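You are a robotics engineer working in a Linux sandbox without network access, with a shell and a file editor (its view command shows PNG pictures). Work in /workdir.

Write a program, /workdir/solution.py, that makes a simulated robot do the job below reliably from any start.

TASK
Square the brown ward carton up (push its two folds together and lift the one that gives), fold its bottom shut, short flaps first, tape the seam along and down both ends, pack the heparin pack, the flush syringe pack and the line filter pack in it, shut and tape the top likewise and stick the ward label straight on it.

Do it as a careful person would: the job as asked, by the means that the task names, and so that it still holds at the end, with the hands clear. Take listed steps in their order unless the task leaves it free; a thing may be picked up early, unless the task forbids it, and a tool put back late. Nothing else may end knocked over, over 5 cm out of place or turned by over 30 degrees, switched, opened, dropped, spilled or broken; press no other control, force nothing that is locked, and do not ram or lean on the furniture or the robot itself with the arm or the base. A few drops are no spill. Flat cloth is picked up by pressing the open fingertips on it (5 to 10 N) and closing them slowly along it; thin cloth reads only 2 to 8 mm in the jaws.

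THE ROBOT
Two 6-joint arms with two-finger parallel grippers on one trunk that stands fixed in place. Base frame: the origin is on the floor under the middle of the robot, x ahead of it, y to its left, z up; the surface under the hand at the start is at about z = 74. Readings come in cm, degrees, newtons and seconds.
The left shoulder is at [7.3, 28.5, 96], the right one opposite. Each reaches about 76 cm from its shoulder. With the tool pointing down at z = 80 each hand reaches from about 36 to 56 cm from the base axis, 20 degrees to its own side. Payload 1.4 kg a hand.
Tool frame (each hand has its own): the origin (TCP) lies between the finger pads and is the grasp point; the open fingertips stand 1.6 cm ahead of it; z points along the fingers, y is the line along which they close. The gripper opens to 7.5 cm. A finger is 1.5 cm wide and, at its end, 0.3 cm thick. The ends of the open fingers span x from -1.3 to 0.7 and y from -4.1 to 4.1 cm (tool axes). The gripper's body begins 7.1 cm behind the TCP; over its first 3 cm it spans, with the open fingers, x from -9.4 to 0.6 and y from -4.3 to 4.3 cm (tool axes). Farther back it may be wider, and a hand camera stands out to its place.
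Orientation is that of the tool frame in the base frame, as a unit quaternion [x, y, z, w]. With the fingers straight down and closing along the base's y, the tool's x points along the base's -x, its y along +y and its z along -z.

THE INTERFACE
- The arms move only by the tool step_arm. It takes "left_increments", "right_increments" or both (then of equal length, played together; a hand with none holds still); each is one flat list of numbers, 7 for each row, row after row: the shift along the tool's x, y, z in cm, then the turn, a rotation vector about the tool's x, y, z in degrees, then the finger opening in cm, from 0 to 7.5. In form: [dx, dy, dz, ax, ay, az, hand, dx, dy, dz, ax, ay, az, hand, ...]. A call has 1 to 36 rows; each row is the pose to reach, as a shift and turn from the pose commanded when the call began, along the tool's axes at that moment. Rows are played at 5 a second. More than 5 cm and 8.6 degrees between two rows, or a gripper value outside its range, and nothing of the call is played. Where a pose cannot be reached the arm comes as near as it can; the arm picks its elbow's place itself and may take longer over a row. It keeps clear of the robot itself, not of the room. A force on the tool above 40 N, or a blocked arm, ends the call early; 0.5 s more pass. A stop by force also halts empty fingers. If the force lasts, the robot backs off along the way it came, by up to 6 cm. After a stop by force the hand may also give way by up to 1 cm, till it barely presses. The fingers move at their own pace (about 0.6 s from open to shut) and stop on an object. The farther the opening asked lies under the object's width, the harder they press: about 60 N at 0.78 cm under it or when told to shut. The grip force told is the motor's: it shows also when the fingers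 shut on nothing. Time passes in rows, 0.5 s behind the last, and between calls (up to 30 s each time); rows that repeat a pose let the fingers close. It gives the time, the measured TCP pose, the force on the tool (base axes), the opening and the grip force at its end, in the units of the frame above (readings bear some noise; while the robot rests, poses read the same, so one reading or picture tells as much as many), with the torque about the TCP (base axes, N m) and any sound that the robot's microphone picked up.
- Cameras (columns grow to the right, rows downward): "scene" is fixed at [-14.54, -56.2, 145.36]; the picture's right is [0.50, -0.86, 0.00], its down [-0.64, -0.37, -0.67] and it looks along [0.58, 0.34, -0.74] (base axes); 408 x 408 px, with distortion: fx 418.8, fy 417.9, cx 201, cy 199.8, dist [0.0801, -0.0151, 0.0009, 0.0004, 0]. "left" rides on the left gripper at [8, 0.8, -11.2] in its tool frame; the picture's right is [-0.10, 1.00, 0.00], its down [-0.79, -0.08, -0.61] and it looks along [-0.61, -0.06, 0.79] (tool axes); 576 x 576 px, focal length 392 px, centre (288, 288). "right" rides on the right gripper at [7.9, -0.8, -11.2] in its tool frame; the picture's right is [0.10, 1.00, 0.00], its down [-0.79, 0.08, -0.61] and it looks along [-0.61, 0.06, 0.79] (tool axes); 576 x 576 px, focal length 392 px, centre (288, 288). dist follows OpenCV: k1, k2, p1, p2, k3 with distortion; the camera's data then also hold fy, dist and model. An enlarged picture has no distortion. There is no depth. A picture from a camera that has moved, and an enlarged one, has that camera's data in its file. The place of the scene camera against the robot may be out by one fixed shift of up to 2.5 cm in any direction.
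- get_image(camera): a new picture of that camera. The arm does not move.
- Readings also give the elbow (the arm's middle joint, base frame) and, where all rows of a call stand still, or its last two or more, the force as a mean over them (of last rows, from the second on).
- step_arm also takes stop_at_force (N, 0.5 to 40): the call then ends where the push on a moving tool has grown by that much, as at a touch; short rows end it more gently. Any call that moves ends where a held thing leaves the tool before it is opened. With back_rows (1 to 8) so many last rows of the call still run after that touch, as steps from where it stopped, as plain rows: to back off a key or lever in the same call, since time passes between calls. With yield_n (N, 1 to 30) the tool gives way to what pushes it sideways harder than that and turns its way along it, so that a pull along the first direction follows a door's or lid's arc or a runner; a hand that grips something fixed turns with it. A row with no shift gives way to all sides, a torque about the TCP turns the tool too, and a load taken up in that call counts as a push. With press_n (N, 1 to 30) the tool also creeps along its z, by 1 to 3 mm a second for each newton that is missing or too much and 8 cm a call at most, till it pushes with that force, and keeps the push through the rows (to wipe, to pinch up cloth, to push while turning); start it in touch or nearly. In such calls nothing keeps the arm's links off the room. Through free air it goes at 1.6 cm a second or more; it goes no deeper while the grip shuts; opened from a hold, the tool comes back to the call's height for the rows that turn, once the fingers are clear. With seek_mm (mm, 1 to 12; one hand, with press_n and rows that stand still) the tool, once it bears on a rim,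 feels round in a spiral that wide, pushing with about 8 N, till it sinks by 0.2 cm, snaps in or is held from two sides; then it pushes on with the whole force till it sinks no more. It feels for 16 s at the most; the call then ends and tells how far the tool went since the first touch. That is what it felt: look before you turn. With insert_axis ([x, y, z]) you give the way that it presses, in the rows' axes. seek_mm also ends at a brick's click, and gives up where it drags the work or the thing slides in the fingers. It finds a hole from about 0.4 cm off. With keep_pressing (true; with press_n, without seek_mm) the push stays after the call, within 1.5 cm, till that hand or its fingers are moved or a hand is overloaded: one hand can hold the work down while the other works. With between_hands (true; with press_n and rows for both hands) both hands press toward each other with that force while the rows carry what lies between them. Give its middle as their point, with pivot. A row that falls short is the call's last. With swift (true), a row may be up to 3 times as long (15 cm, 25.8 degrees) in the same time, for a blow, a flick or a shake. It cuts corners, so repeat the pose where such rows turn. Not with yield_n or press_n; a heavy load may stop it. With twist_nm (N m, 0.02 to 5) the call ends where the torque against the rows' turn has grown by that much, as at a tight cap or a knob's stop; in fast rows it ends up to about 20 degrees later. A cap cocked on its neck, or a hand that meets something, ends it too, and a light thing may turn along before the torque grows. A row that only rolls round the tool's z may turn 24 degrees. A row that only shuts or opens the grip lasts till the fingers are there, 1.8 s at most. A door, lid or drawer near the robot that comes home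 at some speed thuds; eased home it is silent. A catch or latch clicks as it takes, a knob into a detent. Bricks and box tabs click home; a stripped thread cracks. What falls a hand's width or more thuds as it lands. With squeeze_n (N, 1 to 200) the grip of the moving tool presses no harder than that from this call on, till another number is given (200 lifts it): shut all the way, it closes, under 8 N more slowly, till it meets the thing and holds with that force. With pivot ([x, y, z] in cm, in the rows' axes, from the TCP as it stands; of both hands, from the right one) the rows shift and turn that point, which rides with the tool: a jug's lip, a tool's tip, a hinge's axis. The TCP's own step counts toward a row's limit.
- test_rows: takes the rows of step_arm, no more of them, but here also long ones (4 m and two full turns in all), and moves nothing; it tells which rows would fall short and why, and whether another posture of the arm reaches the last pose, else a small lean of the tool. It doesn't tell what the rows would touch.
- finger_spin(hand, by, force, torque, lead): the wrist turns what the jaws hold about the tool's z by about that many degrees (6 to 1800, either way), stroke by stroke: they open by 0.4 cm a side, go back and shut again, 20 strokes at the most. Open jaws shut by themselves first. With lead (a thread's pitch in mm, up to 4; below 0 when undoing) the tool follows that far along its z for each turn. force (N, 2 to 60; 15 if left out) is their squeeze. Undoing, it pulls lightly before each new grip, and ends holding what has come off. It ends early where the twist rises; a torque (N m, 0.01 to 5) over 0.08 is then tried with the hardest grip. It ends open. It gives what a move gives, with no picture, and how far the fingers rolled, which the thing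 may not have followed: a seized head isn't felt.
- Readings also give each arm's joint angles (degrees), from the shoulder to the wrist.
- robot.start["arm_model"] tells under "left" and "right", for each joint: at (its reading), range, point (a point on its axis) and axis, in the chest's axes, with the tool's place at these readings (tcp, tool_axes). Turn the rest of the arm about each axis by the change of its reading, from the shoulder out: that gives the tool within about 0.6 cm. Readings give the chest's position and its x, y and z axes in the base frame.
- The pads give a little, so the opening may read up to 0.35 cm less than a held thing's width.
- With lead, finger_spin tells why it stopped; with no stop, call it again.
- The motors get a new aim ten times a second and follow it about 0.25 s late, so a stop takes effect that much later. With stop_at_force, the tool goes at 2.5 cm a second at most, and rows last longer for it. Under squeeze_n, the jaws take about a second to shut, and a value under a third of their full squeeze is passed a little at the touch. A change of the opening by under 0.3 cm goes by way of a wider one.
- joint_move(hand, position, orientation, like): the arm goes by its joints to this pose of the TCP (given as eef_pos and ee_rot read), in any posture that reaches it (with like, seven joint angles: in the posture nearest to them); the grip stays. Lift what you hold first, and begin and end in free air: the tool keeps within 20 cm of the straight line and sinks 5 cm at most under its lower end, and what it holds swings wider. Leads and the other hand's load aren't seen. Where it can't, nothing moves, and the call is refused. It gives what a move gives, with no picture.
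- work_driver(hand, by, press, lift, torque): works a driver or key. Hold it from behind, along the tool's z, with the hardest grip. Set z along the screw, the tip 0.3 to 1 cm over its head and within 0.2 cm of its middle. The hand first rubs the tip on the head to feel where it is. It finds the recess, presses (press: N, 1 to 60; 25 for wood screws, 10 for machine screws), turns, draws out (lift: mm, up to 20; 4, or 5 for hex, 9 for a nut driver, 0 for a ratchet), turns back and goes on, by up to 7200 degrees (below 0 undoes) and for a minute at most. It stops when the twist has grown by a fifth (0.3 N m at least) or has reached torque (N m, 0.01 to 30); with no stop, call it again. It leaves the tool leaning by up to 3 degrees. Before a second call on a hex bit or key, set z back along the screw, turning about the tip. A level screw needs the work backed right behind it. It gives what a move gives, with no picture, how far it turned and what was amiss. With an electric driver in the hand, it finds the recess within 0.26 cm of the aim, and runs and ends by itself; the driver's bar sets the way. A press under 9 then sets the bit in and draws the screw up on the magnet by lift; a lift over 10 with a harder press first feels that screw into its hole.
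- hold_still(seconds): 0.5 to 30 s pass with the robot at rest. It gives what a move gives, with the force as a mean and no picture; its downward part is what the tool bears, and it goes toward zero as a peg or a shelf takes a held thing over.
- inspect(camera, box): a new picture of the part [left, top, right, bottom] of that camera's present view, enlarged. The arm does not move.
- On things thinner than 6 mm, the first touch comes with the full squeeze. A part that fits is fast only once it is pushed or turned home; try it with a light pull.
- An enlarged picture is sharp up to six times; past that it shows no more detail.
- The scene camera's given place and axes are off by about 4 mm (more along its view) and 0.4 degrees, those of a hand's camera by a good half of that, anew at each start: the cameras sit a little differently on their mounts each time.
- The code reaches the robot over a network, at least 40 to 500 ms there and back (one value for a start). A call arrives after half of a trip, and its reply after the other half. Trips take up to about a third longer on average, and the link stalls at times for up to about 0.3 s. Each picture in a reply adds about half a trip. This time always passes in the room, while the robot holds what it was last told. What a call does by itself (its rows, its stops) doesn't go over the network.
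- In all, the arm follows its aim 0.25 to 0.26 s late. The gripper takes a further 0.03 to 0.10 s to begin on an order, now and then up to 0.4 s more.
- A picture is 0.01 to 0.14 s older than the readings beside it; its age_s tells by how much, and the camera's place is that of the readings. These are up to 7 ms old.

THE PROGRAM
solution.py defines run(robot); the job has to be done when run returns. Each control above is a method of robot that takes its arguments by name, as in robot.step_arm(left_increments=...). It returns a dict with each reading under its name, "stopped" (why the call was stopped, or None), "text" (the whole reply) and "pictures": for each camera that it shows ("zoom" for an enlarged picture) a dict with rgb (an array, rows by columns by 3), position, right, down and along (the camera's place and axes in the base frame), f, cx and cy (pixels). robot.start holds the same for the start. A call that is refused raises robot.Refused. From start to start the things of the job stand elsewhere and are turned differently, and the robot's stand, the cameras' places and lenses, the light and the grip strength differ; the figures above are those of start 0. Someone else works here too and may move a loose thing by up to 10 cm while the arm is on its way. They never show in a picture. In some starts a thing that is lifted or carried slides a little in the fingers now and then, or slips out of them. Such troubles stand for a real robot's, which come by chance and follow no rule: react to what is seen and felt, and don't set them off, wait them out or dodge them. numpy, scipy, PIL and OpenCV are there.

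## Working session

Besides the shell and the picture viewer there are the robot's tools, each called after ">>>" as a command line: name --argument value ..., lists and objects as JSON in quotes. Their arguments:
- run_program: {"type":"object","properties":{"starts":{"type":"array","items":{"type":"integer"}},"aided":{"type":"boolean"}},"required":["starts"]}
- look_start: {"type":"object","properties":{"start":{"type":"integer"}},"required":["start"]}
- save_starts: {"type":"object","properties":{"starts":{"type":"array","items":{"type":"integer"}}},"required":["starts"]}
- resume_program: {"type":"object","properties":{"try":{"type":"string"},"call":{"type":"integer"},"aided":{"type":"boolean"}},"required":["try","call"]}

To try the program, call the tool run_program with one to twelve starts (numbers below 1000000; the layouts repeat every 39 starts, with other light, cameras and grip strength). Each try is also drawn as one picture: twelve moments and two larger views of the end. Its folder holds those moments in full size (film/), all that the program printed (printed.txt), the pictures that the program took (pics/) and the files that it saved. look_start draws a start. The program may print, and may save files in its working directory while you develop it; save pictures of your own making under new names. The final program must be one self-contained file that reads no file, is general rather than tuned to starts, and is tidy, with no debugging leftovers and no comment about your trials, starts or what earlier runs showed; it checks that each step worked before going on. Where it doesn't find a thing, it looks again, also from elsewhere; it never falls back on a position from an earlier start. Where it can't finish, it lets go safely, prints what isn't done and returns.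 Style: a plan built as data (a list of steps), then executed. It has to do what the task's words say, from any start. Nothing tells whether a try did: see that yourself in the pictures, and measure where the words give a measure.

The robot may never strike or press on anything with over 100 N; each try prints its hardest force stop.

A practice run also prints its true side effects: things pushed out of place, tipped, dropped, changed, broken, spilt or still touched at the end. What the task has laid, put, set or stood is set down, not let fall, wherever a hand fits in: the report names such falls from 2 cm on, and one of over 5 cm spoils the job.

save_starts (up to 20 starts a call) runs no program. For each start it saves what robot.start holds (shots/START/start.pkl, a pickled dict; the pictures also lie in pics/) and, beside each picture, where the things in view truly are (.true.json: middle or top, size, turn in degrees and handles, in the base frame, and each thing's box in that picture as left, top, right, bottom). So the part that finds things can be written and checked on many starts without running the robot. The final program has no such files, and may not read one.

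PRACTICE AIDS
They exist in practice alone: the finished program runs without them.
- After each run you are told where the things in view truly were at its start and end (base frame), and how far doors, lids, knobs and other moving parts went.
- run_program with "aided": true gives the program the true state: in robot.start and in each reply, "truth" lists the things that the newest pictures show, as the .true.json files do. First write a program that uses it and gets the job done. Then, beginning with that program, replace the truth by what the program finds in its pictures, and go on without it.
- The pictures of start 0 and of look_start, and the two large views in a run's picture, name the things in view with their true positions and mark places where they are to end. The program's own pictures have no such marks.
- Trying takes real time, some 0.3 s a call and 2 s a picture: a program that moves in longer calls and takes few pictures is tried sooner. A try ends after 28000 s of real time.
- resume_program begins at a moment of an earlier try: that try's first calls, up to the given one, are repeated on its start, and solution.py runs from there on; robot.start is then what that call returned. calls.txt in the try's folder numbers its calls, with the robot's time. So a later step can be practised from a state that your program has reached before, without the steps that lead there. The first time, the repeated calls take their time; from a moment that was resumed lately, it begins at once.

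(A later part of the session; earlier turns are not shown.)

```bash
cd /workdir && cat src/i_fold.py src/j_tape.py src/k_turn.py
```

```text
# ---------------------------------------------------------------- folding flaps

FOLD_RADIUS, RUN_UP, SPRING_BACK = 5.6, 30, 0.55
SHORT_FLAP_FORCE, LONG_FLAP_MOMENT, TWIST_FORCE = 4, 0.45, 9


class Folder(Squarer):
    def fold_poses(self, wall, choice, folds):
        along, R = choice
        return [placing(self.carton.flap(wall, fold).at(0.4, along, FOLD_RADIUS), R, TIP) for fold in folds]

    def fold_choice(self, hand, wall, last, lean, **options):
        """Where and how the shut fingertips can follow a flap; lean tells how far they should point into the carton."""
        hinge, first = self.carton.hinge(wall), self.carton.folds[wall] - RUN_UP
        choices = [(cost * 0.4 + abs(R[:, 2] @ hinge.R[:, 0] + lean) * 2 + abs(along) * 0.15, (along, R)) for along in (0, -2, 2)
                   for cost, R in postures(hand, hinge.p, range(-60, 61, 15), range(25, 96, 10), range(-90, 91, 30))]
        return self.choose(hand, choices, lambda choice: self.fold_poses(wall, choice, np.linspace(first, last, 4)),
                           opening=0, skip=(wall + ' flap',), enough=1.5, **options)

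    def crease_force(self, wall, fold):
        return self.carton.flap(wall, fold).R[:, 0] * -SHORT_FLAP_FORCE * ramp(fold - self.carton.folds[wall], 0, 25)

    def fold(self, pushes):
        """Each hand bends its (wall, choice, last angle) and lets it spring back."""
        folds = {hand: np.linspace(self.carton.folds[wall] - RUN_UP, last, 30) for hand, (wall, _, last) in pushes.items()}
        poses = {hand: self.fold_poses(wall, choice, folds[hand]) for hand, (wall, choice, _) in pushes.items()}
        paths = {}
        for hand, (wall, _, _) in pushes.items():
            self.travel(hand, poses[hand][0], 0)
            paths[hand] = [(pushing(hand, pose, self.crease_force(wall, fold)), 0) for pose, fold in zip(poses[hand], folds[hand])]
        self.settle(*pushes, tries=1)
        self.play({hand: path + path[-1:] * 3 for hand, path in paths.items()})
        reached = {}
        for hand, (wall, _, _) in pushes.items():
            x, _, z = self.carton.hinge(wall).local(self.pose(hand).at(TIP))
            reached[wall] = bearing([z, -x]) + 4
        peek(self, 'bent', {k: round(v) for k, v in reached.items()})  #dev
        back = {hand: [(pose, 0) for pose in path[:12:-2]] for hand, path in poses.items()}
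        self.play({hand: path + [(path[-1][0] + self.carton.flap(pushes[hand][0], 30).R[:, 0] * 3 + Z * 2, 0)] for hand, path in back.items()})
        rests = {wall: SPRING_BACK * min(reached[wall], last) for wall, _, last in pushes.values()}
        self.stand(self.carton.folded(**{wall: max(self.carton.folds[wall], rest) for wall, rest in rests.items()}))

    def fold_short_flaps(self):
        """Both hands fold the short flaps in together, so that the light carton stays where it is."""
        for _ in range(3):
            left = self.fold_choice('left', 'near', 108, 0.6, other=self.balls('right', REST['right']))
            hands = np.vstack([arm_balls('left', pose, 0) for pose in self.fold_poses('near', left, (40, 80, 108))])
            before = self.carton
            self.fold({'left': ('near', left, 108), 'right': ('far', self.fold_choice('right', 'far', 108, 0.45, other=hands), 108)})
            self.find_carton(before, *[self.carton.folded(**{wall: before.folds[wall]}) for wall in ('near', 'far')])
            if min(self.carton.folds['near'], self.carton.folds['far']) > 40:
                return
        raise Trouble('the short flaps do not fold')

    def crease_short_flaps(self, last):
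        """Bends them down into the carton, so that they stay nearly level."""
        self.rest('left')
        for wall in ('far', 'near'):
            self.fold({'right': (wall, self.fold_choice('right', wall, last, -0.15), last)})
        self.find_carton()

    def hold_down(self, spots, pitch, force, **options):
        """The left hand's shut fingertips press on the carton, at one of these spots. Returns their pose."""
        frame = self.carton.frame
        choices = [(cost + 0.15 * k, placing(frame.at(spot), R, TIP)) for k, spot in enumerate(spots)
                   for cost, R in postures('left', frame.p, range(-60, 31, 10), range(20, 71, 10), range(-90, 91, 30), pitch)]
        pose = self.choose('left', choices, lambda pose: [pose + Z * 1.2], opening=0, enough=1.5, **options)
        print('   hold', frame.local(pose.at(TIP)), frame.R.T @ pose.R[:, 2], self.gauge('left', 0, **options)([pose + Z * 1.2]))  #dev
        self.travel('left', pose + Z * 2.5 - pose.R[:, 2] * 1.5, 0)
        self.settle('left', tries=1)
        self.move('left', pose + Z * 0.5, pushing('left', pose, -Z * force), speed=0.8)
        return pose

    def let_go(self, hand, pose):
        self.move(hand, pose + Z, pose + Z * 2.5 - pose.R[:, 2] * 3, speed=1.2)

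    def twist(self, wall):
        """The left hand pinches a long flap and turns it about its hinge, while it presses the carton down."""
        carton, first = self.carton, self.carton.folds[wall]
        out, axis = carton.frame.R[:, 0] * 7, -carton.hinge(wall).R[:, 1]

        def keys(pitch):
            return [carton.pinching(wall, first, pitch) + out] + [carton.pinching(wall, fold, pitch) for fold in (first, 45, 65, TWIST)]

        pitch = self.choose('left', [(abs(pitch - 15) * 0.02, pitch) for pitch in TWIST_PITCHES], keys, opening=1, skip=('carton',), enough=1.5)
        self.arrive('left', keys(pitch)[0], 4)
        self.move('left', keys(pitch)[1], speed=1.5)
        if 0.1 < self.grip('left', 0) < 0.6:
            path = []
            for fold in np.linspace(first, TWIST, 22):
                moment = max(0, LONG_FLAP_MOMENT * ramp(fold - first, 0, 35) - TWIST_FORCE * 0.058 * sin(fold))
                path.append(pushing('left', carton.pinching(wall, fold, pitch), -Z * TWIST_FORCE, ZERO, axis * moment))
            self.move('left', *path, path[-1], path[-1])
            x, _, z = carton.hinge(wall).local(self.pose('left').p)
            peek(self, 'twisted', pitch, round(bearing([z, -x])))  #dev
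            self.stand(carton.folded(**{wall: SPRING_BACK * min(bearing([z, -x]), TWIST)}))
            self.move('left', carton.pinching(wall, self.carton.folds[wall], pitch), rows=8)
        self.grip('left', 2.5)
        self.move('left', self.command['left'] + out, speed=2)
        self.find_carton(carton)

    def fold_long_flaps(self, crease):
        for wall in ('outer', 'inner'):
            for more in (4, 8, None):
                self.rest('right')
                self.twist(wall)
                if self.carton.folds[wall] > 38:
                    break
                if more is None:
                    raise Trouble('the %s flap does not fold' % wall)
                if self.carton.folds['outer'] < 25:
                    self.crease_short_flaps(crease + more)


# ---------------------------------------------------------------- the tape gun

GUN, GUN_WEIGHT, HANDLE = 'tape gun', 4.9, 2.2
ROLLER, GUN_MIDDLE = np.array([14.15, -5, 2.9]), np.array([2.5, -0.5, 2.9])
# The gun lies nose away, but is worked with the hand the other way round: so it is first turned on the table.
TURNING_GRIPS = [(abs(lean) * 0.02 + abs(x + 7) * 0.1, Pose([x, -1.75, 2.9], turn(Y * lean) @ axes(-Z, x=-X)))
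                 for x in (-6, -7.5, -9) for lean in (-24, -12, 0, 10, 20)]
WORKING_GRIP = Pose([-5, -1.75, 2.9], axes(heading(0, -65), x=X))
# The roller's way in the carton's frame: x, z, the nose's tilt, and the push along x and z.
TAPE_ON = [(-14.2, -5.5, 90, 0, 0), (-12.4, -5.5, 90, 3, 0), (-12.4, -5.5, 90, 6, 0), (-12.4, -2.5, 90, 6, 1), (-12.4, 0.4, 90, 6, 1),
           (-12.05, 1.4, 86, 5, -3), (-11.2, 1.75, 82, 3, -6), (-8, 1.7, 70, 2, -6), (-4, 1.7, 70, 2, -6), (0.5, 1.7, 70, 2, -6)]
TAPE_OFF = [(3.5, 1.6, 65, 2, -6), (7, 1.6, 55, 2, -6), (10.5, 1.6, 45, 2, -6), (13.6, 1, 38, 2, 0), (13, -1, 35, 0.5, -1.5),
            (12.3, -1.5, 35, -3.5, -1.5), (12.3, -5.3, 35, -3.5, -2)]
TAPE_CUT = [(13.5, -5, 60, 0, 0), (15.3, -4.6, 85, 0, 0), (17, -6, 85, 0, 0), (18, -7, 85, 0, 0), (19, -7.5, 90, 0, 0), (20.5, -7.5, 90, 0, 0)]


class Taper(Folder):
    def grip_keys(self, frame, grip):
        return [frame @ grip + Z * 0.4, frame @ grip @ Pose(Z * -7)]

    def take(self, name, grip, opening, width, lift, squeeze=200):
        """Shuts the right hand on a thing that it stands over, and lifts it a little. False, if it holds nothing of that width."""
        goal = foot(self.places[name]) @ grip
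        self.move('right', goal @ Pose(Z * -3.5), opening=opening, speed=2)
        self.settle('right', tries=1)
        self.move('right', goal, speed=1.2)
        if abs(self.grip('right', 0, squeeze) - width + 0.15) > 0.55:
            self.grip('right', opening)
            self.move('right', goal @ Pose(Z * -7), speed=2)
            return False
        self.lying, self.hold, self.load['right'] = self.places[name], grip, carried(grip.inverse(), BALLS[name])
        self.put(name, None)
        self.move('right', goal + Z * lift, speed=1.2)
        return self.holds(name, width)

    def holds(self, name, width):
        """Whether the thing is still in the right hand; if not, it is looked for below."""
        if self.width('right') > width - 0.8:
            return True
        frame, self.load['right'] = self.command['right'] @ self.hold.inverse(), EMPTY
        self.put(name, (*frame.p[:2], self.lying[2]))
        self.locate(name, 'right')
        return False

    def lay(self, name, place, opening):
        goal = foot(place) @ self.hold
        if max(self.command['right'].gap(goal)) > 2:
            self.travel('right', goal + Z * 5)
        self.move('right', goal + Z, goal, speed=0.8)
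        self.grip('right', opening)
        self.load['right'] = EMPTY
        self.put(name, place)
        self.move('right', goal @ Pose(Z * -7), speed=2)

    def turning_grip(self, *frames):
        _, grip, room, _ = self.best('right', TURNING_GRIPS, lambda grip: [pose for frame in frames for pose in self.grip_keys(frame, grip)],
                                     opening=5, skip=(GUN, 'table', 'arm'))
        return grip, room

    def turning_way(self, place):
        """The grip and the frames by which the gun is best swung round to this place, and the room that they leave."""
        fixed, start, best = Obstacles(self.things, (GUN,)), foot(self.places[GUN]), (-99, None, None)
        for detour in sorted(product(range(-6, 7, 3), range(-6, 10, 3), [0]), key=np.linalg.norm):
            frames = [start.toward(foot(place), share) + np.multiply(detour, sin(180 * share) ** 0.5) for share in np.arange(0, 1, 0.125)] + [foot(place)]
            room = min(fixed.nearest(carried(frame, BALLS[GUN]))[0] for frame in frames) + 1
            if room > best[0] and best[0] < 1.5:
                grip, hand_room = self.turning_grip(*frames[::2])
                best = max(best, (min(room, hand_room), grip, frames), key=lambda way: way[0])
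        return best

    def turn_gun(self, place):
        for _ in range(4):
            room, grip, frames = self.turning_way(place)
            if room < -0.5:
                raise Trouble('there is no room to turn the tape gun')
            self.arrive('right', self.grip_keys(frames[0], grip)[1], 5)
            if self.locate(GUN, 'right', self.look('right')) < 2.5 and self.take(GUN, grip, 5, HANDLE, 0.7):
                self.move('right', *[frame @ grip + Z * 0.7 for frame in frames[1:]], speed=1.5, spin=4)
                self.lay(GUN, place, 5)
                if self.locate(GUN, 'right', self.look('right')) < 2:
                    return
        raise Trouble('the tape gun could not be turned')

    def stage_gun(self):
        """Lays the gun where the working grip can be taken, out of the carton's way."""
        self.gun_home = self.places[GUN]
        self.shift_until(GUN, lambda frame, slack: self.turning_grip(frame)[1] > 0.4 + 0.8 * slack, force=9)
        self.gun_start = self.places[GUN]
        fixed, gauge = Obstacles(self.things, (GUN,)), self.gauge('right', 4.5, (GUN, 'table', 'arm'))
        zone = np.vstack([self.claim(), carried(foot(self.turn_site), TURN_ROOM)])
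        places = []
        for shift in product(range(-10, 17, 2), range(-10, 17, 2), range(-10, 121, 10)):
            frame = foot(self.gun_start + shift)
            room = gauge(self.grip_keys(frame, WORKING_GRIP), 0.5)[0]
            if room > 0.5:
                balls = carried(frame, BALLS[GUN])
                room = min(room, fixed.nearest(balls)[0], between(balls, zone) + 1, self.desk.margin(frame.at(HUB)) - 4,
                           Obstacles(TRUNK).nearest(balls + [0, 0, 4, 0])[0], 2)
                places += [(np.hypot(*shift[:2]) * 0.05 + abs(shift[2]) * 0.005 - room, shift)] * int(room > 0.3)
        self.gun_stage = next((self.gun_start + shift for _, shift in sorted(places)[:40]
                               if not any(shift) or self.turning_way(self.gun_start + shift)[0] > 0), None)
        if self.gun_stage is None:
            raise Trouble('there is no place to lay the tape gun ready')
        print('   stage', self.gun_home.round(), self.gun_start.round(), self.gun_stage.round())  #dev
        if any(self.gun_stage != self.gun_start):
            self.turn_gun(self.gun_stage)

    def upright(self, x, z, tilt, y=0):
        """The right hand's pose for the roller at this place in the carton's frame."""
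        R = np.column_stack([heading(180, -tilt), heading(180, 90 - tilt), Y])
        return self.carton.frame @ placing(np.array([x, y, z]), R, ROLLER) @ self.hold

    def bearing_on(self, pose, force):
        """The command that carries the gun at this pose and presses its roller on with this force."""
        roller, middle, lift = self.hold.local(ROLLER), self.hold.local(GUN_MIDDLE), Z * GUN_WEIGHT
        return pushing('right', pose, force + lift, roller, cross(pose.R @ (middle - roller), lift) * 0.01)

    def check_gun(self):
        """The left hand looks how the gun lies in the right one, and where that puts it against the carton. True, if it is fit to work."""
        views = self.watch('left', self.carton.frame.at(0, 0, 7), 42, 35, OPEN)
        tool, height = self.pose('right'), self.carton.height

        def hold(values):
            return Pose(self.hold.p + values[:3], turn(values[3:]) @ self.hold.R)

        def gun(values):
            return parts_of(GUN, tool @ hold(values).inverse())

        cover, spread = Cover(views, {colour for colour, _ in SHAPES[GUN]}), np.array([1.2, 0.4, 1, 1.5, 6, 1.5])
        _, start = climb(lambda values: cover.sums(gun(values))[0] - 5 * ((values / spread) ** 2).sum(), np.zeros(6), spread, 3)
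        fit = Fit(views, lambda values: gun(values[:6]) + Carton(values[6:], height).parts(), np.r_[np.zeros(6), self.carton.values],
                  np.r_[spread, 0.5, 0.5, 1.5, 1.5, 5, 5, 5, 5], self.calibration, start=np.r_[start, self.carton.values])
        count, match = agreement(views, gun(fit.values[:6]), self.screens())
        print('   gun in hand', start, fit.values[:6], fit.doubt[:6], count, round(match, 2), (fit.values[6:] - self.carton.values)[:3], gun_miss(self, tool @ hold(fit.values[:6]).inverse(), fit.values[6:]))  #dev
        if count < 15 or match < 0.5 or abs(fit.values[4]) > 14:
            return False
        self.learn(fit)
        self.hold = (tool @ hold(fit.values[:6]).inverse()).inverse() @ self.pose('right')
        self.stand(Carton(fit.values[6:], height))
        return True

    def fetch_gun(self):
        for _ in range(4):
            self.rest('left')
            self.locate(GUN, 'right')
            if self.gauge('right', 4.5, (GUN, 'table'))(self.grip_keys(foot(self.places[GUN]), WORKING_GRIP))[0] < 0.2:
                self.turn_gun(self.gun_stage)
            self.arrive('right', self.grip_keys(foot(self.places[GUN]), WORKING_GRIP)[1], 4.5)
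            if self.take(GUN, WORKING_GRIP, 4.5, HANDLE, 4):
                self.travel('right', self.bearing_on(self.upright(-4, 9.5, 65), ZERO))
                if self.holds(GUN, HANDLE):
                    if self.check_gun():
                        return
                    self.lay(GUN, self.gun_stage, 4.5)
        raise Trouble('the tape gun could not be taken')

    def shut_flaps(self):
        """The open left hand comes down on both long flaps and follows them till they lie flat. Returns its pose there."""
        frame = self.carton.frame

        def astride(fold):
            pose = frame @ placing(np.array([6.5, 0, 0.4 + FOLD_RADIUS * cos(fold) + 0.3 * sin(fold)]), pointing(180, 45), TIP)
            return pose, min(OPEN, 2 * (FLAP - FOLD_RADIUS * sin(fold) + 0.3 * cos(fold)))

        self.arrive('left', astride(25)[0] + Z * 2, OPEN)
        self.play({'left': [(pushing('left', astride(fold)[0], -Z * 20 * ramp(fold, 35, 70)), astride(fold)[1]) for fold in (25, *range(30, 91, 4), 90)]})
        peek(self, 'shut', frame.local(self.pose('left').at(TIP)))  #dev
        if frame.local(self.pose('left').at(TIP))[2] > 1.8:
            raise Trouble('the long flaps do not shut')
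        self.stand(self.carton.folded(**dict.fromkeys(WALLS, 90)))
        return astride(90)[0]

    def roll(self, way, drift):
        """Leads the roller along the way, taking out how it drifts wherever it does not press. True, once the tape is cut."""
        frame = self.carton.frame
        for x, z, tilt, push_x, push_z in way:
            force = np.array([push_x, 0, push_z])
            text = self.move('right', self.bearing_on(self.upright(x + drift[0], z + drift[2], tilt, drift[1]), frame.R @ force), speed=0.5, spin=3, rows=3)
            miss = [x, 0, z] - frame.local(self.pose('right').at(self.hold.local(ROLLER)))
            print(f' {x}:', *miss.round(1), end='')  #dev
            drift += 0.6 * miss * (abs(force) < 3) * (force.any() or x < 0 or Y)
            if 'snap' in text:
                return True
        return False

    def tape(self):
        self.travel('right', self.bearing_on(self.upright(-16, -3, 90), ZERO))
        astride, drift = self.shut_flaps(), np.zeros(3)
        self.roll(TAPE_ON, drift)
        peek(self, 'half')  #dev
        ahead = [self.upright(*step[:3]) for step in TAPE_OFF + TAPE_CUT]
        gun = {'gun %d %d' % (i, k): box for i, pose in enumerate(ahead) for k, (_, box) in enumerate(parts_of(GUN, pose @ self.hold.inverse()))}
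        self.move('left', astride + Z * 1.5, astride + (Z * 2 + self.carton.frame.R[:, 0] * 4), speed=1)
        holder = self.hold_down([(x, -5.7, 0.6) for x in (3, 6, 0, -3)], 45, 20, skip=('flap',),
                                other=np.vstack([arm_balls('right', pose, 2) for pose in ahead]), extra=gun)
        self.roll(TAPE_OFF, drift)
        peek(self, 'down')  #dev
        cut = self.roll(TAPE_CUT, drift)
        peek(self, 'cut', cut)  #dev
        if not cut:
            raise Trouble('the tape did not come off the gun')
        self.move('right', self.bearing_on(self.upright(19, -5, 88), ZERO), speed=1)
        self.let_go('left', holder)
        self.move('right', *[self.bearing_on(self.upright(*step), ZERO) for step in ((18, 4, 88, 4), (8, 7, 88, 7))], speed=2)
        self.rest('left')
        self.lay(GUN, self.gun_stage, 4.5)
        self.find_carton(loose=0)


# ---------------------------------------------------------------- carrying the carton between both hands

SECTION = np.array([(0, y, z) for y in (-7.7, 7.7) for z in (5.6, -12.8)])
CLAMP_FORCE, CLAMP_OPENING = 7, {'left': 5, 'right': 0}


def axle(place, roll, lift=0):
    """A level frame in the middle of the carton, when that is rolled by this angle from standing on its flaps."""
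    return foot(place) + Z * (lift - (SECTION @ turn(X * roll).T)[:, 2].min())


def on_end(hand, frame, R, roll, out):
    """A hand at its end wall. The left one turns the carton with two fingertips; the right one is only a pivot."""
    if hand == 'left':
        return frame @ placing(X * (11.2 + out), turn(X * roll) @ R, np.array([-1, 0, 1.6]))
    return frame @ placing(X * -(11.2 + out), R, TIP)


class Carrier(Taper):
    def carry(self, start, goal, first, last):
        """Clamps the carton by its end walls and carries it from start to goal, while rolling it from the first to the last angle."""
        shares = np.linspace(0, 1, 31 if first != last else 16)
        keys = [(axle(start + (goal - start) * share, first + (last - first) * share, np.interp(share, (0, 0.14, 0.86, 1), (0, 1.5, 1.5, 0))),
                 (last - first) * (share - 0.5)) for share in shares]
        ways = {'left': [(abs(pitch - 33) * 0.03 + abs(roll) * 0.01, turn(X * roll) @ pointing(180, pitch))
                         for pitch in (25, 33, 41) for roll in range(-45, 46, 15)],
                'right': [((1 - pointing(azimuth, pitch)[0, 2]) * 3 + abs(roll) * 0.003, pointing(azimuth, pitch, roll))
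                          for azimuth in range(-72, 1, 6) for pitch in range(10, 61, 10) for roll in range(-100, 101, 20)]}

        def poses(hand, R, keys, out):
            return [on_end(hand, frame, R, roll, out) for frame, roll in keys]

        chosen = {}
        for hand in SIDE:
            sweep = {'sweep': Drum(keys[len(keys) // 2][0] @ Pose(ZERO, turn(Y * 90)), (30, 30, 16 if any(goal != start) else 20))}
            chosen[hand] = self.choose(hand, ways[hand], lambda R: poses(hand, R, keys[::len(keys) // 2], 0) + poses(hand, R, keys[::len(keys) - 1], 3),
                                       opening=CLAMP_OPENING[hand], skip=('carton', 'arm'), extra=sweep, enough=1.2)
            print('   clamp', hand, chosen[hand][:, 2], chosen[hand][:, 0])  #dev
        for hand in SIDE:
            self.travel(hand, *poses(hand, chosen[hand], keys[:1], 3), CLAMP_OPENING[hand])
        self.settle(*SIDE, tries=1)
        closing = [(2, 0), (1, 0), (0, 0), (0, 0.25), (0, 0.5), (0, 0.75), (0, 1)]
        script = [(keys[0], *step) for step in closing] + [(key, 0, 1) for key in keys] + [(keys[-1], *step) for step in closing[::-1] + [(3, 0)]]
        self.play({hand: [(pushing(hand, *poses(hand, chosen[hand], [key], out), key[0].R[:, 0] * -SIDE[hand] * CLAMP_FORCE * share), CLAMP_OPENING[hand])
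                          for key, out, share in script] for hand in SIDE})
        peek(self, 'carried')  #dev

    def straighten(self, name):
        """Brings the carton to the site of this name, if it stands off it."""
        site = getattr(self, name)
        for _ in range(3):
            here, roll = self.carton.values[:3], 180 * (self.carton.height == ON_BOTTOM)
            if np.hypot(*(here - site)[:2]) < 2.5 and abs(here[2] - site[2]) < 4.5:
                return
            self.carry(here, site, roll, roll)
            self.stand(Carton([*site, *self.carton.values[3:]], self.carton.height))
            self.find_carton()
        raise Trouble('the carton does not stay at its site')

    def turn_over(self):
        """Two quarter turns stand the carton on its taped bottom."""
        self.carry(self.carton.values[:3], self.turn_site, 0, 90)
        self.stand(None)
        self.things['carton'] = Drum(axle(self.turn_site, 90) @ Pose(ZERO, turn(Y * 90)), (27, 27, 22))
        self.carry(self.turn_site, self.turn_site, 90, 180)
        self.stand(Carton([*self.turn_site, 0, 0, 0, 0, 0], ON_BOTTOM))
        self.find_carton()
```

```bash
cd /workdir && cat dev/harness.py dev/r1.py dev/mk.sh dev/resume.sh dev/dry.py dev/fake.py tmp/t.py tmp/sub.py; ls old/dev1; cat old/dev1/fold.py old/dev1/fold2.py
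```

```text
# ---- development harness
import pickle, base64, time, traceback
from copy import deepcopy
np.set_printoptions(precision=2, suppress=True, linewidth=190)
KNOWN = ['t:', 'chest', 'stops so far', 'stopped in'] + [h + k for h in SIDE for k in ('_eef', '_ee_rot', '_ft_', '_gripper_w', '_finger_f', '_joint a', '_elbow', '_mean f', ' joints allow')]
LOG = dict(n=0, T={}, fresh=[], views=[], step='')
def note(r):
    if r.get('truth') is not None: LOG['fresh'] = []
    for t in r.get('truth') or []:
        k = t['name'].replace('brown ward carton ', ''); LOG['T'][k] = t; LOG['fresh'].append(k)
_call, _look = Arms.call, Eyes.look
def call(self, name, **kw):
    LOG['n'] += 1; r = _call(self, name, **kw); note(r); LOG['last'] = r
    if name not in ('get_image', 'inspect'):
        extra = [l[:170] for l in r['text'].split('\n') if not any(l.startswith(p) for p in KNOWN)]
        if extra: print('  !', LOG['n'], extra)
        if 'other arm' in r['text']:
            A, L = (arm_balls(h, self.read(h), self.width(h)) for h in ('right', 'left')); G = cdist(A[:, :3], L[:, :3]) - A[:, None, 3] - L[None, :, 3]
            i, j = np.unravel_index(G.argmin(), G.shape); print('  ! gap', round(G.min(), 1), i, j, [r[h + '_joint angles'] for h in ('right', 'left')])
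    return r
def look(self, *hands):
    out = []
    for h in hands:
        out += _look(self, h); p = LOG['last']['pictures'][h]; P = self.read(h); O = self.pose(OTHER[h])
        LOG['views'].append(dict(n=LOG['n'], step=str(LOG['step']), job=(dict(self.places), self.carton and (self.carton.values, self.carton.height)), hand=h, pic={k: v for k, v in p.items() if k != 'rgb'}, read=(P.p, P.R), width=self.width(h), other=arm_balls(OTHER[h], O, self.width(OTHER[h])),
                                 cal=(self.calibration.offset.copy(), self.calibration.doubt.copy()), T=dict(LOG['T']), fresh=list(LOG['fresh']), tables=deepcopy(self.tables)))
    pickle.dump(LOG['views'], open('views.pkl', 'wb'))
    return out
Arms.call, Eyes.look = call, look
def truth(*tag):
    T = LOG['T']; c = T.get('brown ward carton', {}) if 'brown ward carton' in LOG['fresh'] else {}
    print(f"#{LOG['n']}", *tag, *([c['centre'], c['yaw'], c['tilt']] if c else []), ' '.join(f"{''.join(w[0] for w in k.split())}={t['now']:.0f}" for k, t in sorted(T.items()) if 'now' in t and k in LOG['fresh'] and k != 'back wall' and (abs(t['now']) > .5)))

def peek(job, *tag, cams=('scene',)):
    seen = []
    for c in cams: job.call('get_image', camera=c); seen += LOG['fresh']
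    LOG['fresh'] = seen; T = LOG['T']
    truth(*tag, *[f"{k[0]}{T[k]['centre']}" for k in ('left wall', 'right wall', 'back wall') if k in seen])
def check(job, *names):
    T = LOG['T']; out = []
    for n in names or job.places:
        try:
            if n == 'flat carton':
                a = np.array(T['left wall']['centre']); k = np.array(T['back wall']['centre']); p = np.array([*((a * 15 + k * 22) / 37)[:2], bearing(a - k)])
            else: t = T[{'tape gun': 'red tape gun'}.get(n, n)]; p = np.array([*t['centre'][:2], t['yaw']])
            d = job.places[n] - p; d[2] = wrap(d[2], 180); out.append(f'{n[:3]}{d.round(1)}')
        except KeyError: pass
    return ' '.join(out)
def carton_miss(v):
    T = LOG['T']; seen = set(k for d in LOG['views'][-2:] for k in d['fresh'])
    if not all(k in seen for k in ('left wall', 'right wall')): return ''
    a, b = np.array(T['left wall']['centre']), np.array(T['right wall']['centre'])
    return 'miss', np.r_[v[:2] - (a + b)[:2] / 2, wrap(v[2] - bearing(a - b), 180)].round(1), ' '.join(f"{''.join(w[0] for w in k.split())}={t['now']:.0f}" for k, t in sorted(T.items()) if 'now' in t and k in seen and k != 'back wall' and abs(t['now']) > 3)
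def gun_miss(job, frame, v):
    T = LOG['T']
    if not all(k in LOG['fresh'] for k in ('red tape gun', 'left wall', 'right wall')): return ''
    a, b = np.array(T['left wall']['centre']), np.array(T['right wall']['centre']); B = level(*(a + b)[:2] / 2, 0, bearing(a - b))
    return 'miss', (level(*v[:2], 0, v[2]).local(frame.at(0, 0, 2.9)) - B.local(T['red tape gun']['centre'])).round(1), T['red tape gun']['tilt']
def snapshot(job, name):
    state = {k: v for k, v in job.__dict__.items() if k not in ('robot', 'reading')}
    def plain(o):
        if isinstance(o, (Pose, Box, Desk, Carton, Calibration)): return ('@', type(o).__name__, plain(o.__dict__))
        if isinstance(o, dict): return {k: plain(v) for k, v in o.items()}
        return o
    pickle.dump((plain(state), LOG['T']), open(f"state_{LOG['n']:03d}_{name}.pkl", 'wb'))
def restore(job, blob):
    def rich(o):
        if isinstance(o, tuple) and len(o) == 3 and isinstance(o[0], str) and o[0] == '@':
            x = object.__new__(globals()[o[1]]); x.__dict__.update(rich(o[2])); return x
        if isinstance(o, dict): return {k: rich(v) for k, v in o.items()}
        return o
    state, LOG['T'] = pickle.loads(base64.b64decode(blob)); job.__dict__.update(rich(state))
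RESUME = None
def drive(job, plan):
    note(job.robot.start); first = 0
    if RESUME: restore(job, RESUME[2]); LOG['n'] = RESUME[0]; first = RESUME[1]
    for k, (name, *args) in list(enumerate(plan))[first:]:
        LOG['step'] = name; t = time.time()
        try: getattr(job, name)(*args) if isinstance(name, str) else name(job, *args)
        except Trouble as e: print('TROUBLE', LOG['n'], name, str(e)[:300], [f'{f.name}:{f.lineno}' for f in traceback.extract_tb(e.__traceback__)][1:]); return
        if isinstance(name, str): print(f"== {k} {name} #{LOG['n']} {time.time() - t:.0f}s", check(job) if name in ('survey',) else ''); snapshot(job, k + 1)
class Job(Carrier): pass
STEPS_DEV=[('survey',),('make_room',),('take_flap',),('square',),('stage_gun',),('fold_short_flaps',),('crease_short_flaps',142),('fold_long_flaps',142),('straighten','site'),('fetch_gun',),('tape',),('straighten','turn_site'),('turn_over',),
 ('fold_short_flaps',),('crease_short_flaps',138),('fold_long_flaps',138),('straighten','site'),('fetch_gun',),('tape',)]
def run(robot): drive(Job(robot),STEPS_DEV)
#!/bin/bash
cd /workdir; cat src/*.py dev/harness.py "$@" > solution.py; python3 -m py_compile solution.py
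#!/bin/bash
# usage: resume.sh RUNDIR STEPINDEX devfile ; builds solution.py that goes on with that step
cd /workdir; F=$(ls $1/state_*_$2.pkl); N=$(basename $F | cut -d_ -f2); N=$((10#$N))
echo "RESUME=($N,$2,'$(base64 -w0 $F)')" > tmp/res.py; dev/mk.sh $3 tmp/res.py; echo "call $N"
"""kinematic dry run with the truth in place of vision: python3 dev/dry.py [-v] START..."""
import sys,pickle,io,contextlib,os
os.chdir('/workdir'); exec(open('solution.py').read())
LAY=pickle.load(open('tmp/lay.pkl','rb'))
class Fake:
    class Refused(Exception): pass
    def __init__(s,n):
        s.start=pickle.load(open(f'shots/{n}/start.pkl','rb')); s.n=0; s.msgs=[]
        s.P={h:forward(h,np.delete(s.start[h+'_joint angles'],2))[0] for h in SIDE}; s.g={h:7.5 for h in SIDE}
    def reply(s):
        r={'text':'t: 0'+' snap'*(sys._getframe(6).f_locals.get('push_x') is not None and sys._getframe(6).f_locals.get('x')==18),'stopped':None,'pictures':{}}
        for h in SIDE: r.update({h+'_eef_pos':s.P[h].p,h+'_joint angles':np.insert(inverse(h,s.P[h])[0],2,0),h+'_gripper_width':s.g[h],h+'_ft_force':np.zeros(3),h+'_ft_torque':np.zeros(3)})
        return r
    def step_arm(s,**k):
        s.n+=1; rows={h:np.reshape(k[h+'_increments'],(-1,7)) for h in SIDE if h+'_increments' in k}; P0=dict(s.P); worst={}
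        W=Obstacles({**TRUNK,**s.job.things,'table':Box(Pose([40,0,69]),(200,200,8))},('flat','carton','what may')+('gun',)*(sys._getframe(4).f_code.co_name in('grip','move')))
        for i in range(len(next(iter(rows.values())))):
            for h,r in rows.items():
                P=P0[h]@Pose(r[i,:3],turn(r[i,3:6])); d,a=P.gap(s.P[h]); s.P[h]=P; s.g[h]=r[i,6]
                c={'reach':inverse(h,P)[1]/5-.3,'row':min(5-d,8.6-a)}
                B=s.job.balls(h,P,r[i,6]); tip=np.linalg.norm(B[:,:3]-P.p,axis=1)<2+r[i,6]/2
                g,n=W.nearest(B[~tip]); c[n]=g
                c['arm']=between(B,arm_balls(OTHER[h],s.P[OTHER[h]],s.g[OTHER[h]]))-2
                for n,v in c.items():
                    if v<min(0,worst.get((h,n),0)): worst[h,n]=v
        if worst:
            st=[f for f in traceback.extract_stack() if f.name not in('call','play','move','step_arm','travel','arrive')][-1]
            s.msgs.append(f'{st.name}:{st.lineno} '+', '.join(f'{h[0]} {n} {v:.1f}' for (h,n),v in worst.items()))
        return s.reply()
    def other(s,**k): s.n+=1; return s.reply()
    get_image=inspect=hold_still=other
def peek(*a,**k): pass
truth=snapshot=carton_miss=gun_miss=peek
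exec(open('dev/fake.py').read())
verbose='-v' in sys.argv
for n in [int(a) for a in sys.argv[1:] if a!='-v'] or [n for n in LAY if FULL(LAY[n])]:
    f=Fake(n); f.job=Dry(f); f.job.truth=LAY[n]; out=io.StringIO(); t=time.time(); LOG['n']=0
    with contextlib.redirect_stdout(sys.stdout if verbose else out): drive(f.job,STEPS_DEV)
    L=out.getvalue().splitlines(); keep=[l.strip()[:150] for l in L if 'TROUBLE' in l or (os.environ.get('SHOW') and any(w in l for w in os.environ['SHOW'].split(',')))]
    print(n,getattr(f.job,'site',''),f.n,f'{time.time()-t:.0f}s',sum('slide' in l for l in L),'|'.join(keep),'|'.join(dict.fromkeys(f.msgs))[:400],flush=True)
def FULL(T): return all(k in T for k in ('left wall','back wall','red tape gun','carton leaflet'))
class Dry(Job):
    def survey(s):
        T=s.truth; a=np.array(T['left wall']['centre']); k=np.array(T['back wall']['centre'])
        s.put('flat carton',[*((a*15+k*22)/37)[:2],bearing(a-k)])
        for n in list(SHAPES)[1:]: t=T[{'tape gun':'red tape gun'}.get(n,n)]; s.put(n,[*t['centre'][:2],t['yaw']])
        D=s.desk=object.__new__(Desk); lf=T['carton leaflet']; D.yaw=-45 if lf['yaw']+90<-20 else 0; D.frame=level(0,0,TABLE,D.yaw)
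        c=D.frame.local(s.middle('flat carton')); D.front,D.back,D.left=c[0]-20,c[0]+52,max(D.frame.local(s.middle(n))[1] for n in s.places)+11
        D.boxes={'left wall':Box(D.frame@Pose([0,D.left+21,50]),(400,40,100)),'back wall':Box(D.frame@Pose([D.back+21,0,50]),(40,400,100)),
                 'leaflet':Box(level(*lf['centre'][:2],TABLE,lf['yaw']+90)@Pose(X*-9.65,turn(Y*20))@Pose([8,0,10]),(16,43,37))}
        D.border=D.frame.local(carried(foot(s.places['tape gun']),BALLS['tape gun'])[:,:3])[:,1].min()-7
        s.things.update({**D.boxes,'other work':Box(D.frame@Pose([60,D.border-30,0]),(200,60,18))})
        s.rest('right','left')
    def look(s,*h): return [None]
    def locate(s,*a,**k): return 0
    def find_carton(s,*a,**k):
        for h in SIDE: s.watch(h,s.carton.frame.at(0,0,-1),44,55)
    def touch(s,hand,pose,way,at=TIP): s.move(hand,pose+way*.2); return 0
    def grip(s,hand,opening,squeeze=200):
        Job.grip(s,hand,opening,squeeze); f=traceback.extract_stack()[-2].name
        return {'pinch_flap':.25,'twist':.3,'take':sys._getframe(1).f_locals.get('width')}.get(f,opening)
    def check_gun(s): s.watch('left', s.carton.frame.at(0, 0, 7), 42, 35); return True
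    def roll(s,way,drift):
        for x,z,t,*f in way: s.move('right',s.upright(x,z,t),speed=1,spin=5)
        return True
    def holds(s,*a): return True
    def nudge_flap(s,*a): Job.nudge_flap(s,*a); return True
INK=dict(table=(112,135,118),card=(170,125,80),tape=(190,120,40),red=(185,55,50),white=(215,208,200),dark=(35,38,42),pack=(215,208,200),green=(40,140,90),blue=(50,90,180))
def render(f,hand):
    s=SIDE[hand]; C=f.P[hand]@Pose([8,.8*s,-11.2],axes(unit([-.61,-.06*s,.79]),x=unit([-.10*s,1,0])))
    v=object.__new__(View); v.eye=C; v.focal=392.; v.centre=np.array([288.,288]); W=f.world; D=W.desk
    im=np.zeros((576,576,3),np.uint8); im[:]=(60,45,35)
    def draw(b,ink):
        o=v.outline(b.corners())
        if o is not None: cv2.fillConvexPoly(im,np.int32(np.clip(o,-2e4,2e4)*16),ink,cv2.LINE_AA,4)
    draw(Box(D.frame@Pose([(D.front+D.back)/2,D.left-80,-.05]),(D.back-D.front,160,.1)),INK['table'])
    for b in D.boxes.values(): draw(b,INK['white']) if b is not D.boxes['leaflet'] else draw(Box(b.pose@Pose([-8,0,4]),(.1,42,28)),INK['white'])
    J=f.job; places=J.places if J.desk and len(J.places)>=1 and 'other work' in J.things and LOG['step']!='survey' else W.places; parts=[]
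    for n,p in places.items():
        parts+=[(q,0) for q in parts_of(n,p)]
        if n in PACKS: z=PACKS[n][1]; parts.append(((PACKS[n][0],Box(foot(p)@Pose([0,1.5,z[2]]),(z[0],1.5,.02))),-6))
    if J.carton: parts+=[(q,0) for q in J.carton.parts()]
    if len(J.load['right'])>60: parts+=[(q,-30) for q in parts_of(GUN,f.P['right']@J.hold.inverse())]
    parts+=[(('dark',b),0) for b in TRUNK.values()]
    for k,((c,b),bias) in enumerate(sorted(parts,key=lambda q:-np.linalg.norm(q[0][1].pose.p-C.p)-q[1]+3*q[0][1].pose.p[2]*(q[0][0]!='card'))): draw(b,tuple(int(x*(1-.06*(k%3))) for x in INK[c]))
    return dict(rgb=im,position=C.p,right=C.R[:,0],down=C.R[:,1],along=C.R[:,2],f=392.,cx=288.,cy=288.)
if '-r' in sys.argv:
    sys.argv.remove('-r'); Truthful=Dry
    class Dry(Job):
        touch=Truthful.touch; grip=Truthful.grip; nudge_flap=Truthful.nudge_flap; holds=Truthful.holds; roll=Truthful.roll
    def get_image(f,camera):
        if not hasattr(f,'world'):
            f.world=Truthful(f); f.world.truth=f.job.truth; f.world.rest=lambda *a:0; f.world.survey()
        r=f.other(); r['pictures']={camera:render(f,camera)}; return r
    Fake.get_image=get_image
    _gi=get_image; SHOTS=[]
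    def get_image(f,camera):
        r=_gi(f,camera); SHOTS.append(r['pictures'][camera]['rgb']); pickle.dump(SHOTS[-24:],open('tmp/shots.pkl','wb')); return r
    Fake.get_image=get_image
exec(open('/workdir/tmp/vis.py').read()); exec(open("/workdir/solution.py").read())
for run,n in (('060_start22',22),('060_start27',27),('059_start7',7),('059_start22',22),('058_start22',22)):
    class R: start=pickle.load(open(f'shots/{n}/start.pkl','rb'))
    b=Job(R); restore(b,base64.b64encode(open(glob.glob(f'runs/{run}/state_*_5.pkl')[0],'rb').read())); F=b.carton.frame
    left = b.fold_choice('left', 'near', 108, 0.6, other=b.balls('right', REST['right']))
    hands = np.vstack([arm_balls('left', pose, 0) for pose in b.fold_poses('near', left, (40, 80, 108))])
    right=b.fold_choice('right', 'far', 108, 0.45, other=hands); print(run,b.carton.values[:4])
    for h,w,c in (('left','near',left),('right','far',right)):
        P=b.fold_poses(w,c,(-30,10,50,90,108)); g=b.gauge(h,0,(w+' flap','arm'))
        d=pushing(h,P[1],b.crease_force(w,40)).at(TIP)-P[1].at(TIP)
        print('  ',h,c[0],F.R.T@c[1][:,2],F.R.T@c[1][:,0],'defl',F.R.T@d,[(round(g([p])[0],1),g([p])[1][7:17]) for p in P])
def sub(f,a,b):
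    f='/workdir/'+f; s=open(f).read(); assert a in s,(f,a); open(f,'w').write(s.replace(a,b,1))
def between(f,a,z,b):
    f='/workdir/'+f; s=open(f).read(); i=s.index(a); j=s.index(z,i) if z else len(s); open(f,'w').write(s[:i]+b+s[j:])
base.py
build.sh
dry.py
e1.py
e2.py
e3.py
e4.py
e5.py
e6.py
e7.py
e8.py
e9.py
f1.py
f2.py
f3.py
f4.py
f5.py
f6.py
f7.py
f8.py
flip.py
fold.py
fold2.py
fold3.py
g1.py
g2.py
g3.py
gun.py
kin.py
kin0.py
l1.py
l2.py
lab.py
mk.sh
p1.py
p2.py
p3.py
s1.py
s2.py
s3.py
s4.py
t1.py
t2.py
t3.py
t4.py
twist.py
v1.py
v2.py
SP=11.5; SK=8
def arc(B,yaw,dist,along,r,ph):
    return (B@level(0,0,0,yaw)@Pose([dist,along,0 if dist>9 else .4],turn(Y*-ph))).at(.4,0,r)
def foldpair(b,B,spec,top,skip,dwell):
    paths={}; oth=np.array([[0,0,0,0.]])
    for h,(yaw,dist,r,als) in spec.items():
        n=-(B@level(0,0,0,yaw)).R[:,0]; ra=radial(h,B.p); ch=[]
        for a in range(-60,76,15):
          for p in range(25,86,10):
            for ro in range(-90,91,30):
              for al in als:
                R=pointing(ra+a*-SIDE[h],p,ro); lean=R[:,2]@n
                if lean>-.45: ch.append((abs(lean-.45)*2+abs(ro)*.004+abs(al)*.1,(R,al,a,p,ro)))
        ps=lambda c,phs=(-20,45,90,top):[placing(arc(B,yaw,dist,c[1],r,ph),c[0],TIP) for ph in phs]
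        c,room,why=b.choose(h,ch,ps,opening=0,skip=skip,other=oth,enough=1.5); print(h,c[1:],round(room,1),why)
        oth=np.vstack([arm_balls(h,p,0) for p in ps(c)[2:]])
        paths[h]=ps(c,np.arange(-24,top+1,4))
    for h in paths: b.travel(h,paths[h][0],0)
    for h in paths: b.settle(h,paths[h][0],.2,1)
    n=len(next(iter(paths.values())))
    for i,j in ((0,13),(13,22),(22,n)):
        b.play({h:[(p,0) for p in paths[h][i:j]] for h in paths}); look(b,'scene'); b.state(j*4-28,b.force('left'),b.force('right'))
    b.call('hold_still',seconds=dwell); look(b); b.state('dwelt')
    b.play({h:[(p,0) for p in paths[h][:8:-3]]+[(paths[h][9]+Z*k,0) for k in (2,3)] for h in paths}); look(b); b.state('off')
def crease2(b,B,tops):
    paths={}; oth=np.array([[0,0,0,0.]])
    for h,yaw in (('left',0),('right',180)):
        ch=[(abs(p-70)*.01+abs(al)*.1,(pointing(radial(h,B.p)+a,p,ro),al,a,p,ro)) for a in range(-60,61,15) for p in (55,62,70,80,90) for ro in range(-105,106,15) for al in (-2,0,2)]
        ps=lambda c,phs=(60,100,140):[placing(arc(B,yaw,11,c[1],5.6,ph),c[0],TIP) for ph in phs]
        b.things['rim']=Box(B@level(0,0,0,yaw)@Pose([11,0,-5]),(.4,15,10.4))
        c,room,why=b.choose(h,ch,ps,opening=0,skip=('body','near','far'),other=oth,enough=1.2); print(c[1:],round(room,1),why); b.things.pop('rim')
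        oth=np.vstack([arm_balls(h,p,0) for p in ps(c)]); paths[h]=ps(c,np.linspace(55,tops[h],18))
    for h in paths: b.travel(h,paths[h][0],0)
    b.play({h:[(p,0) for p in paths[h]+paths[h][-1:]*3] for h in paths}); look(b,'left','right'); b.state('crease',b.force('left'),b.force('right'))
    b.play({h:[(p,0) for p in paths[h][::-2]+[paths[h][0]@Pose(-Z*2)]] for h in paths})
```

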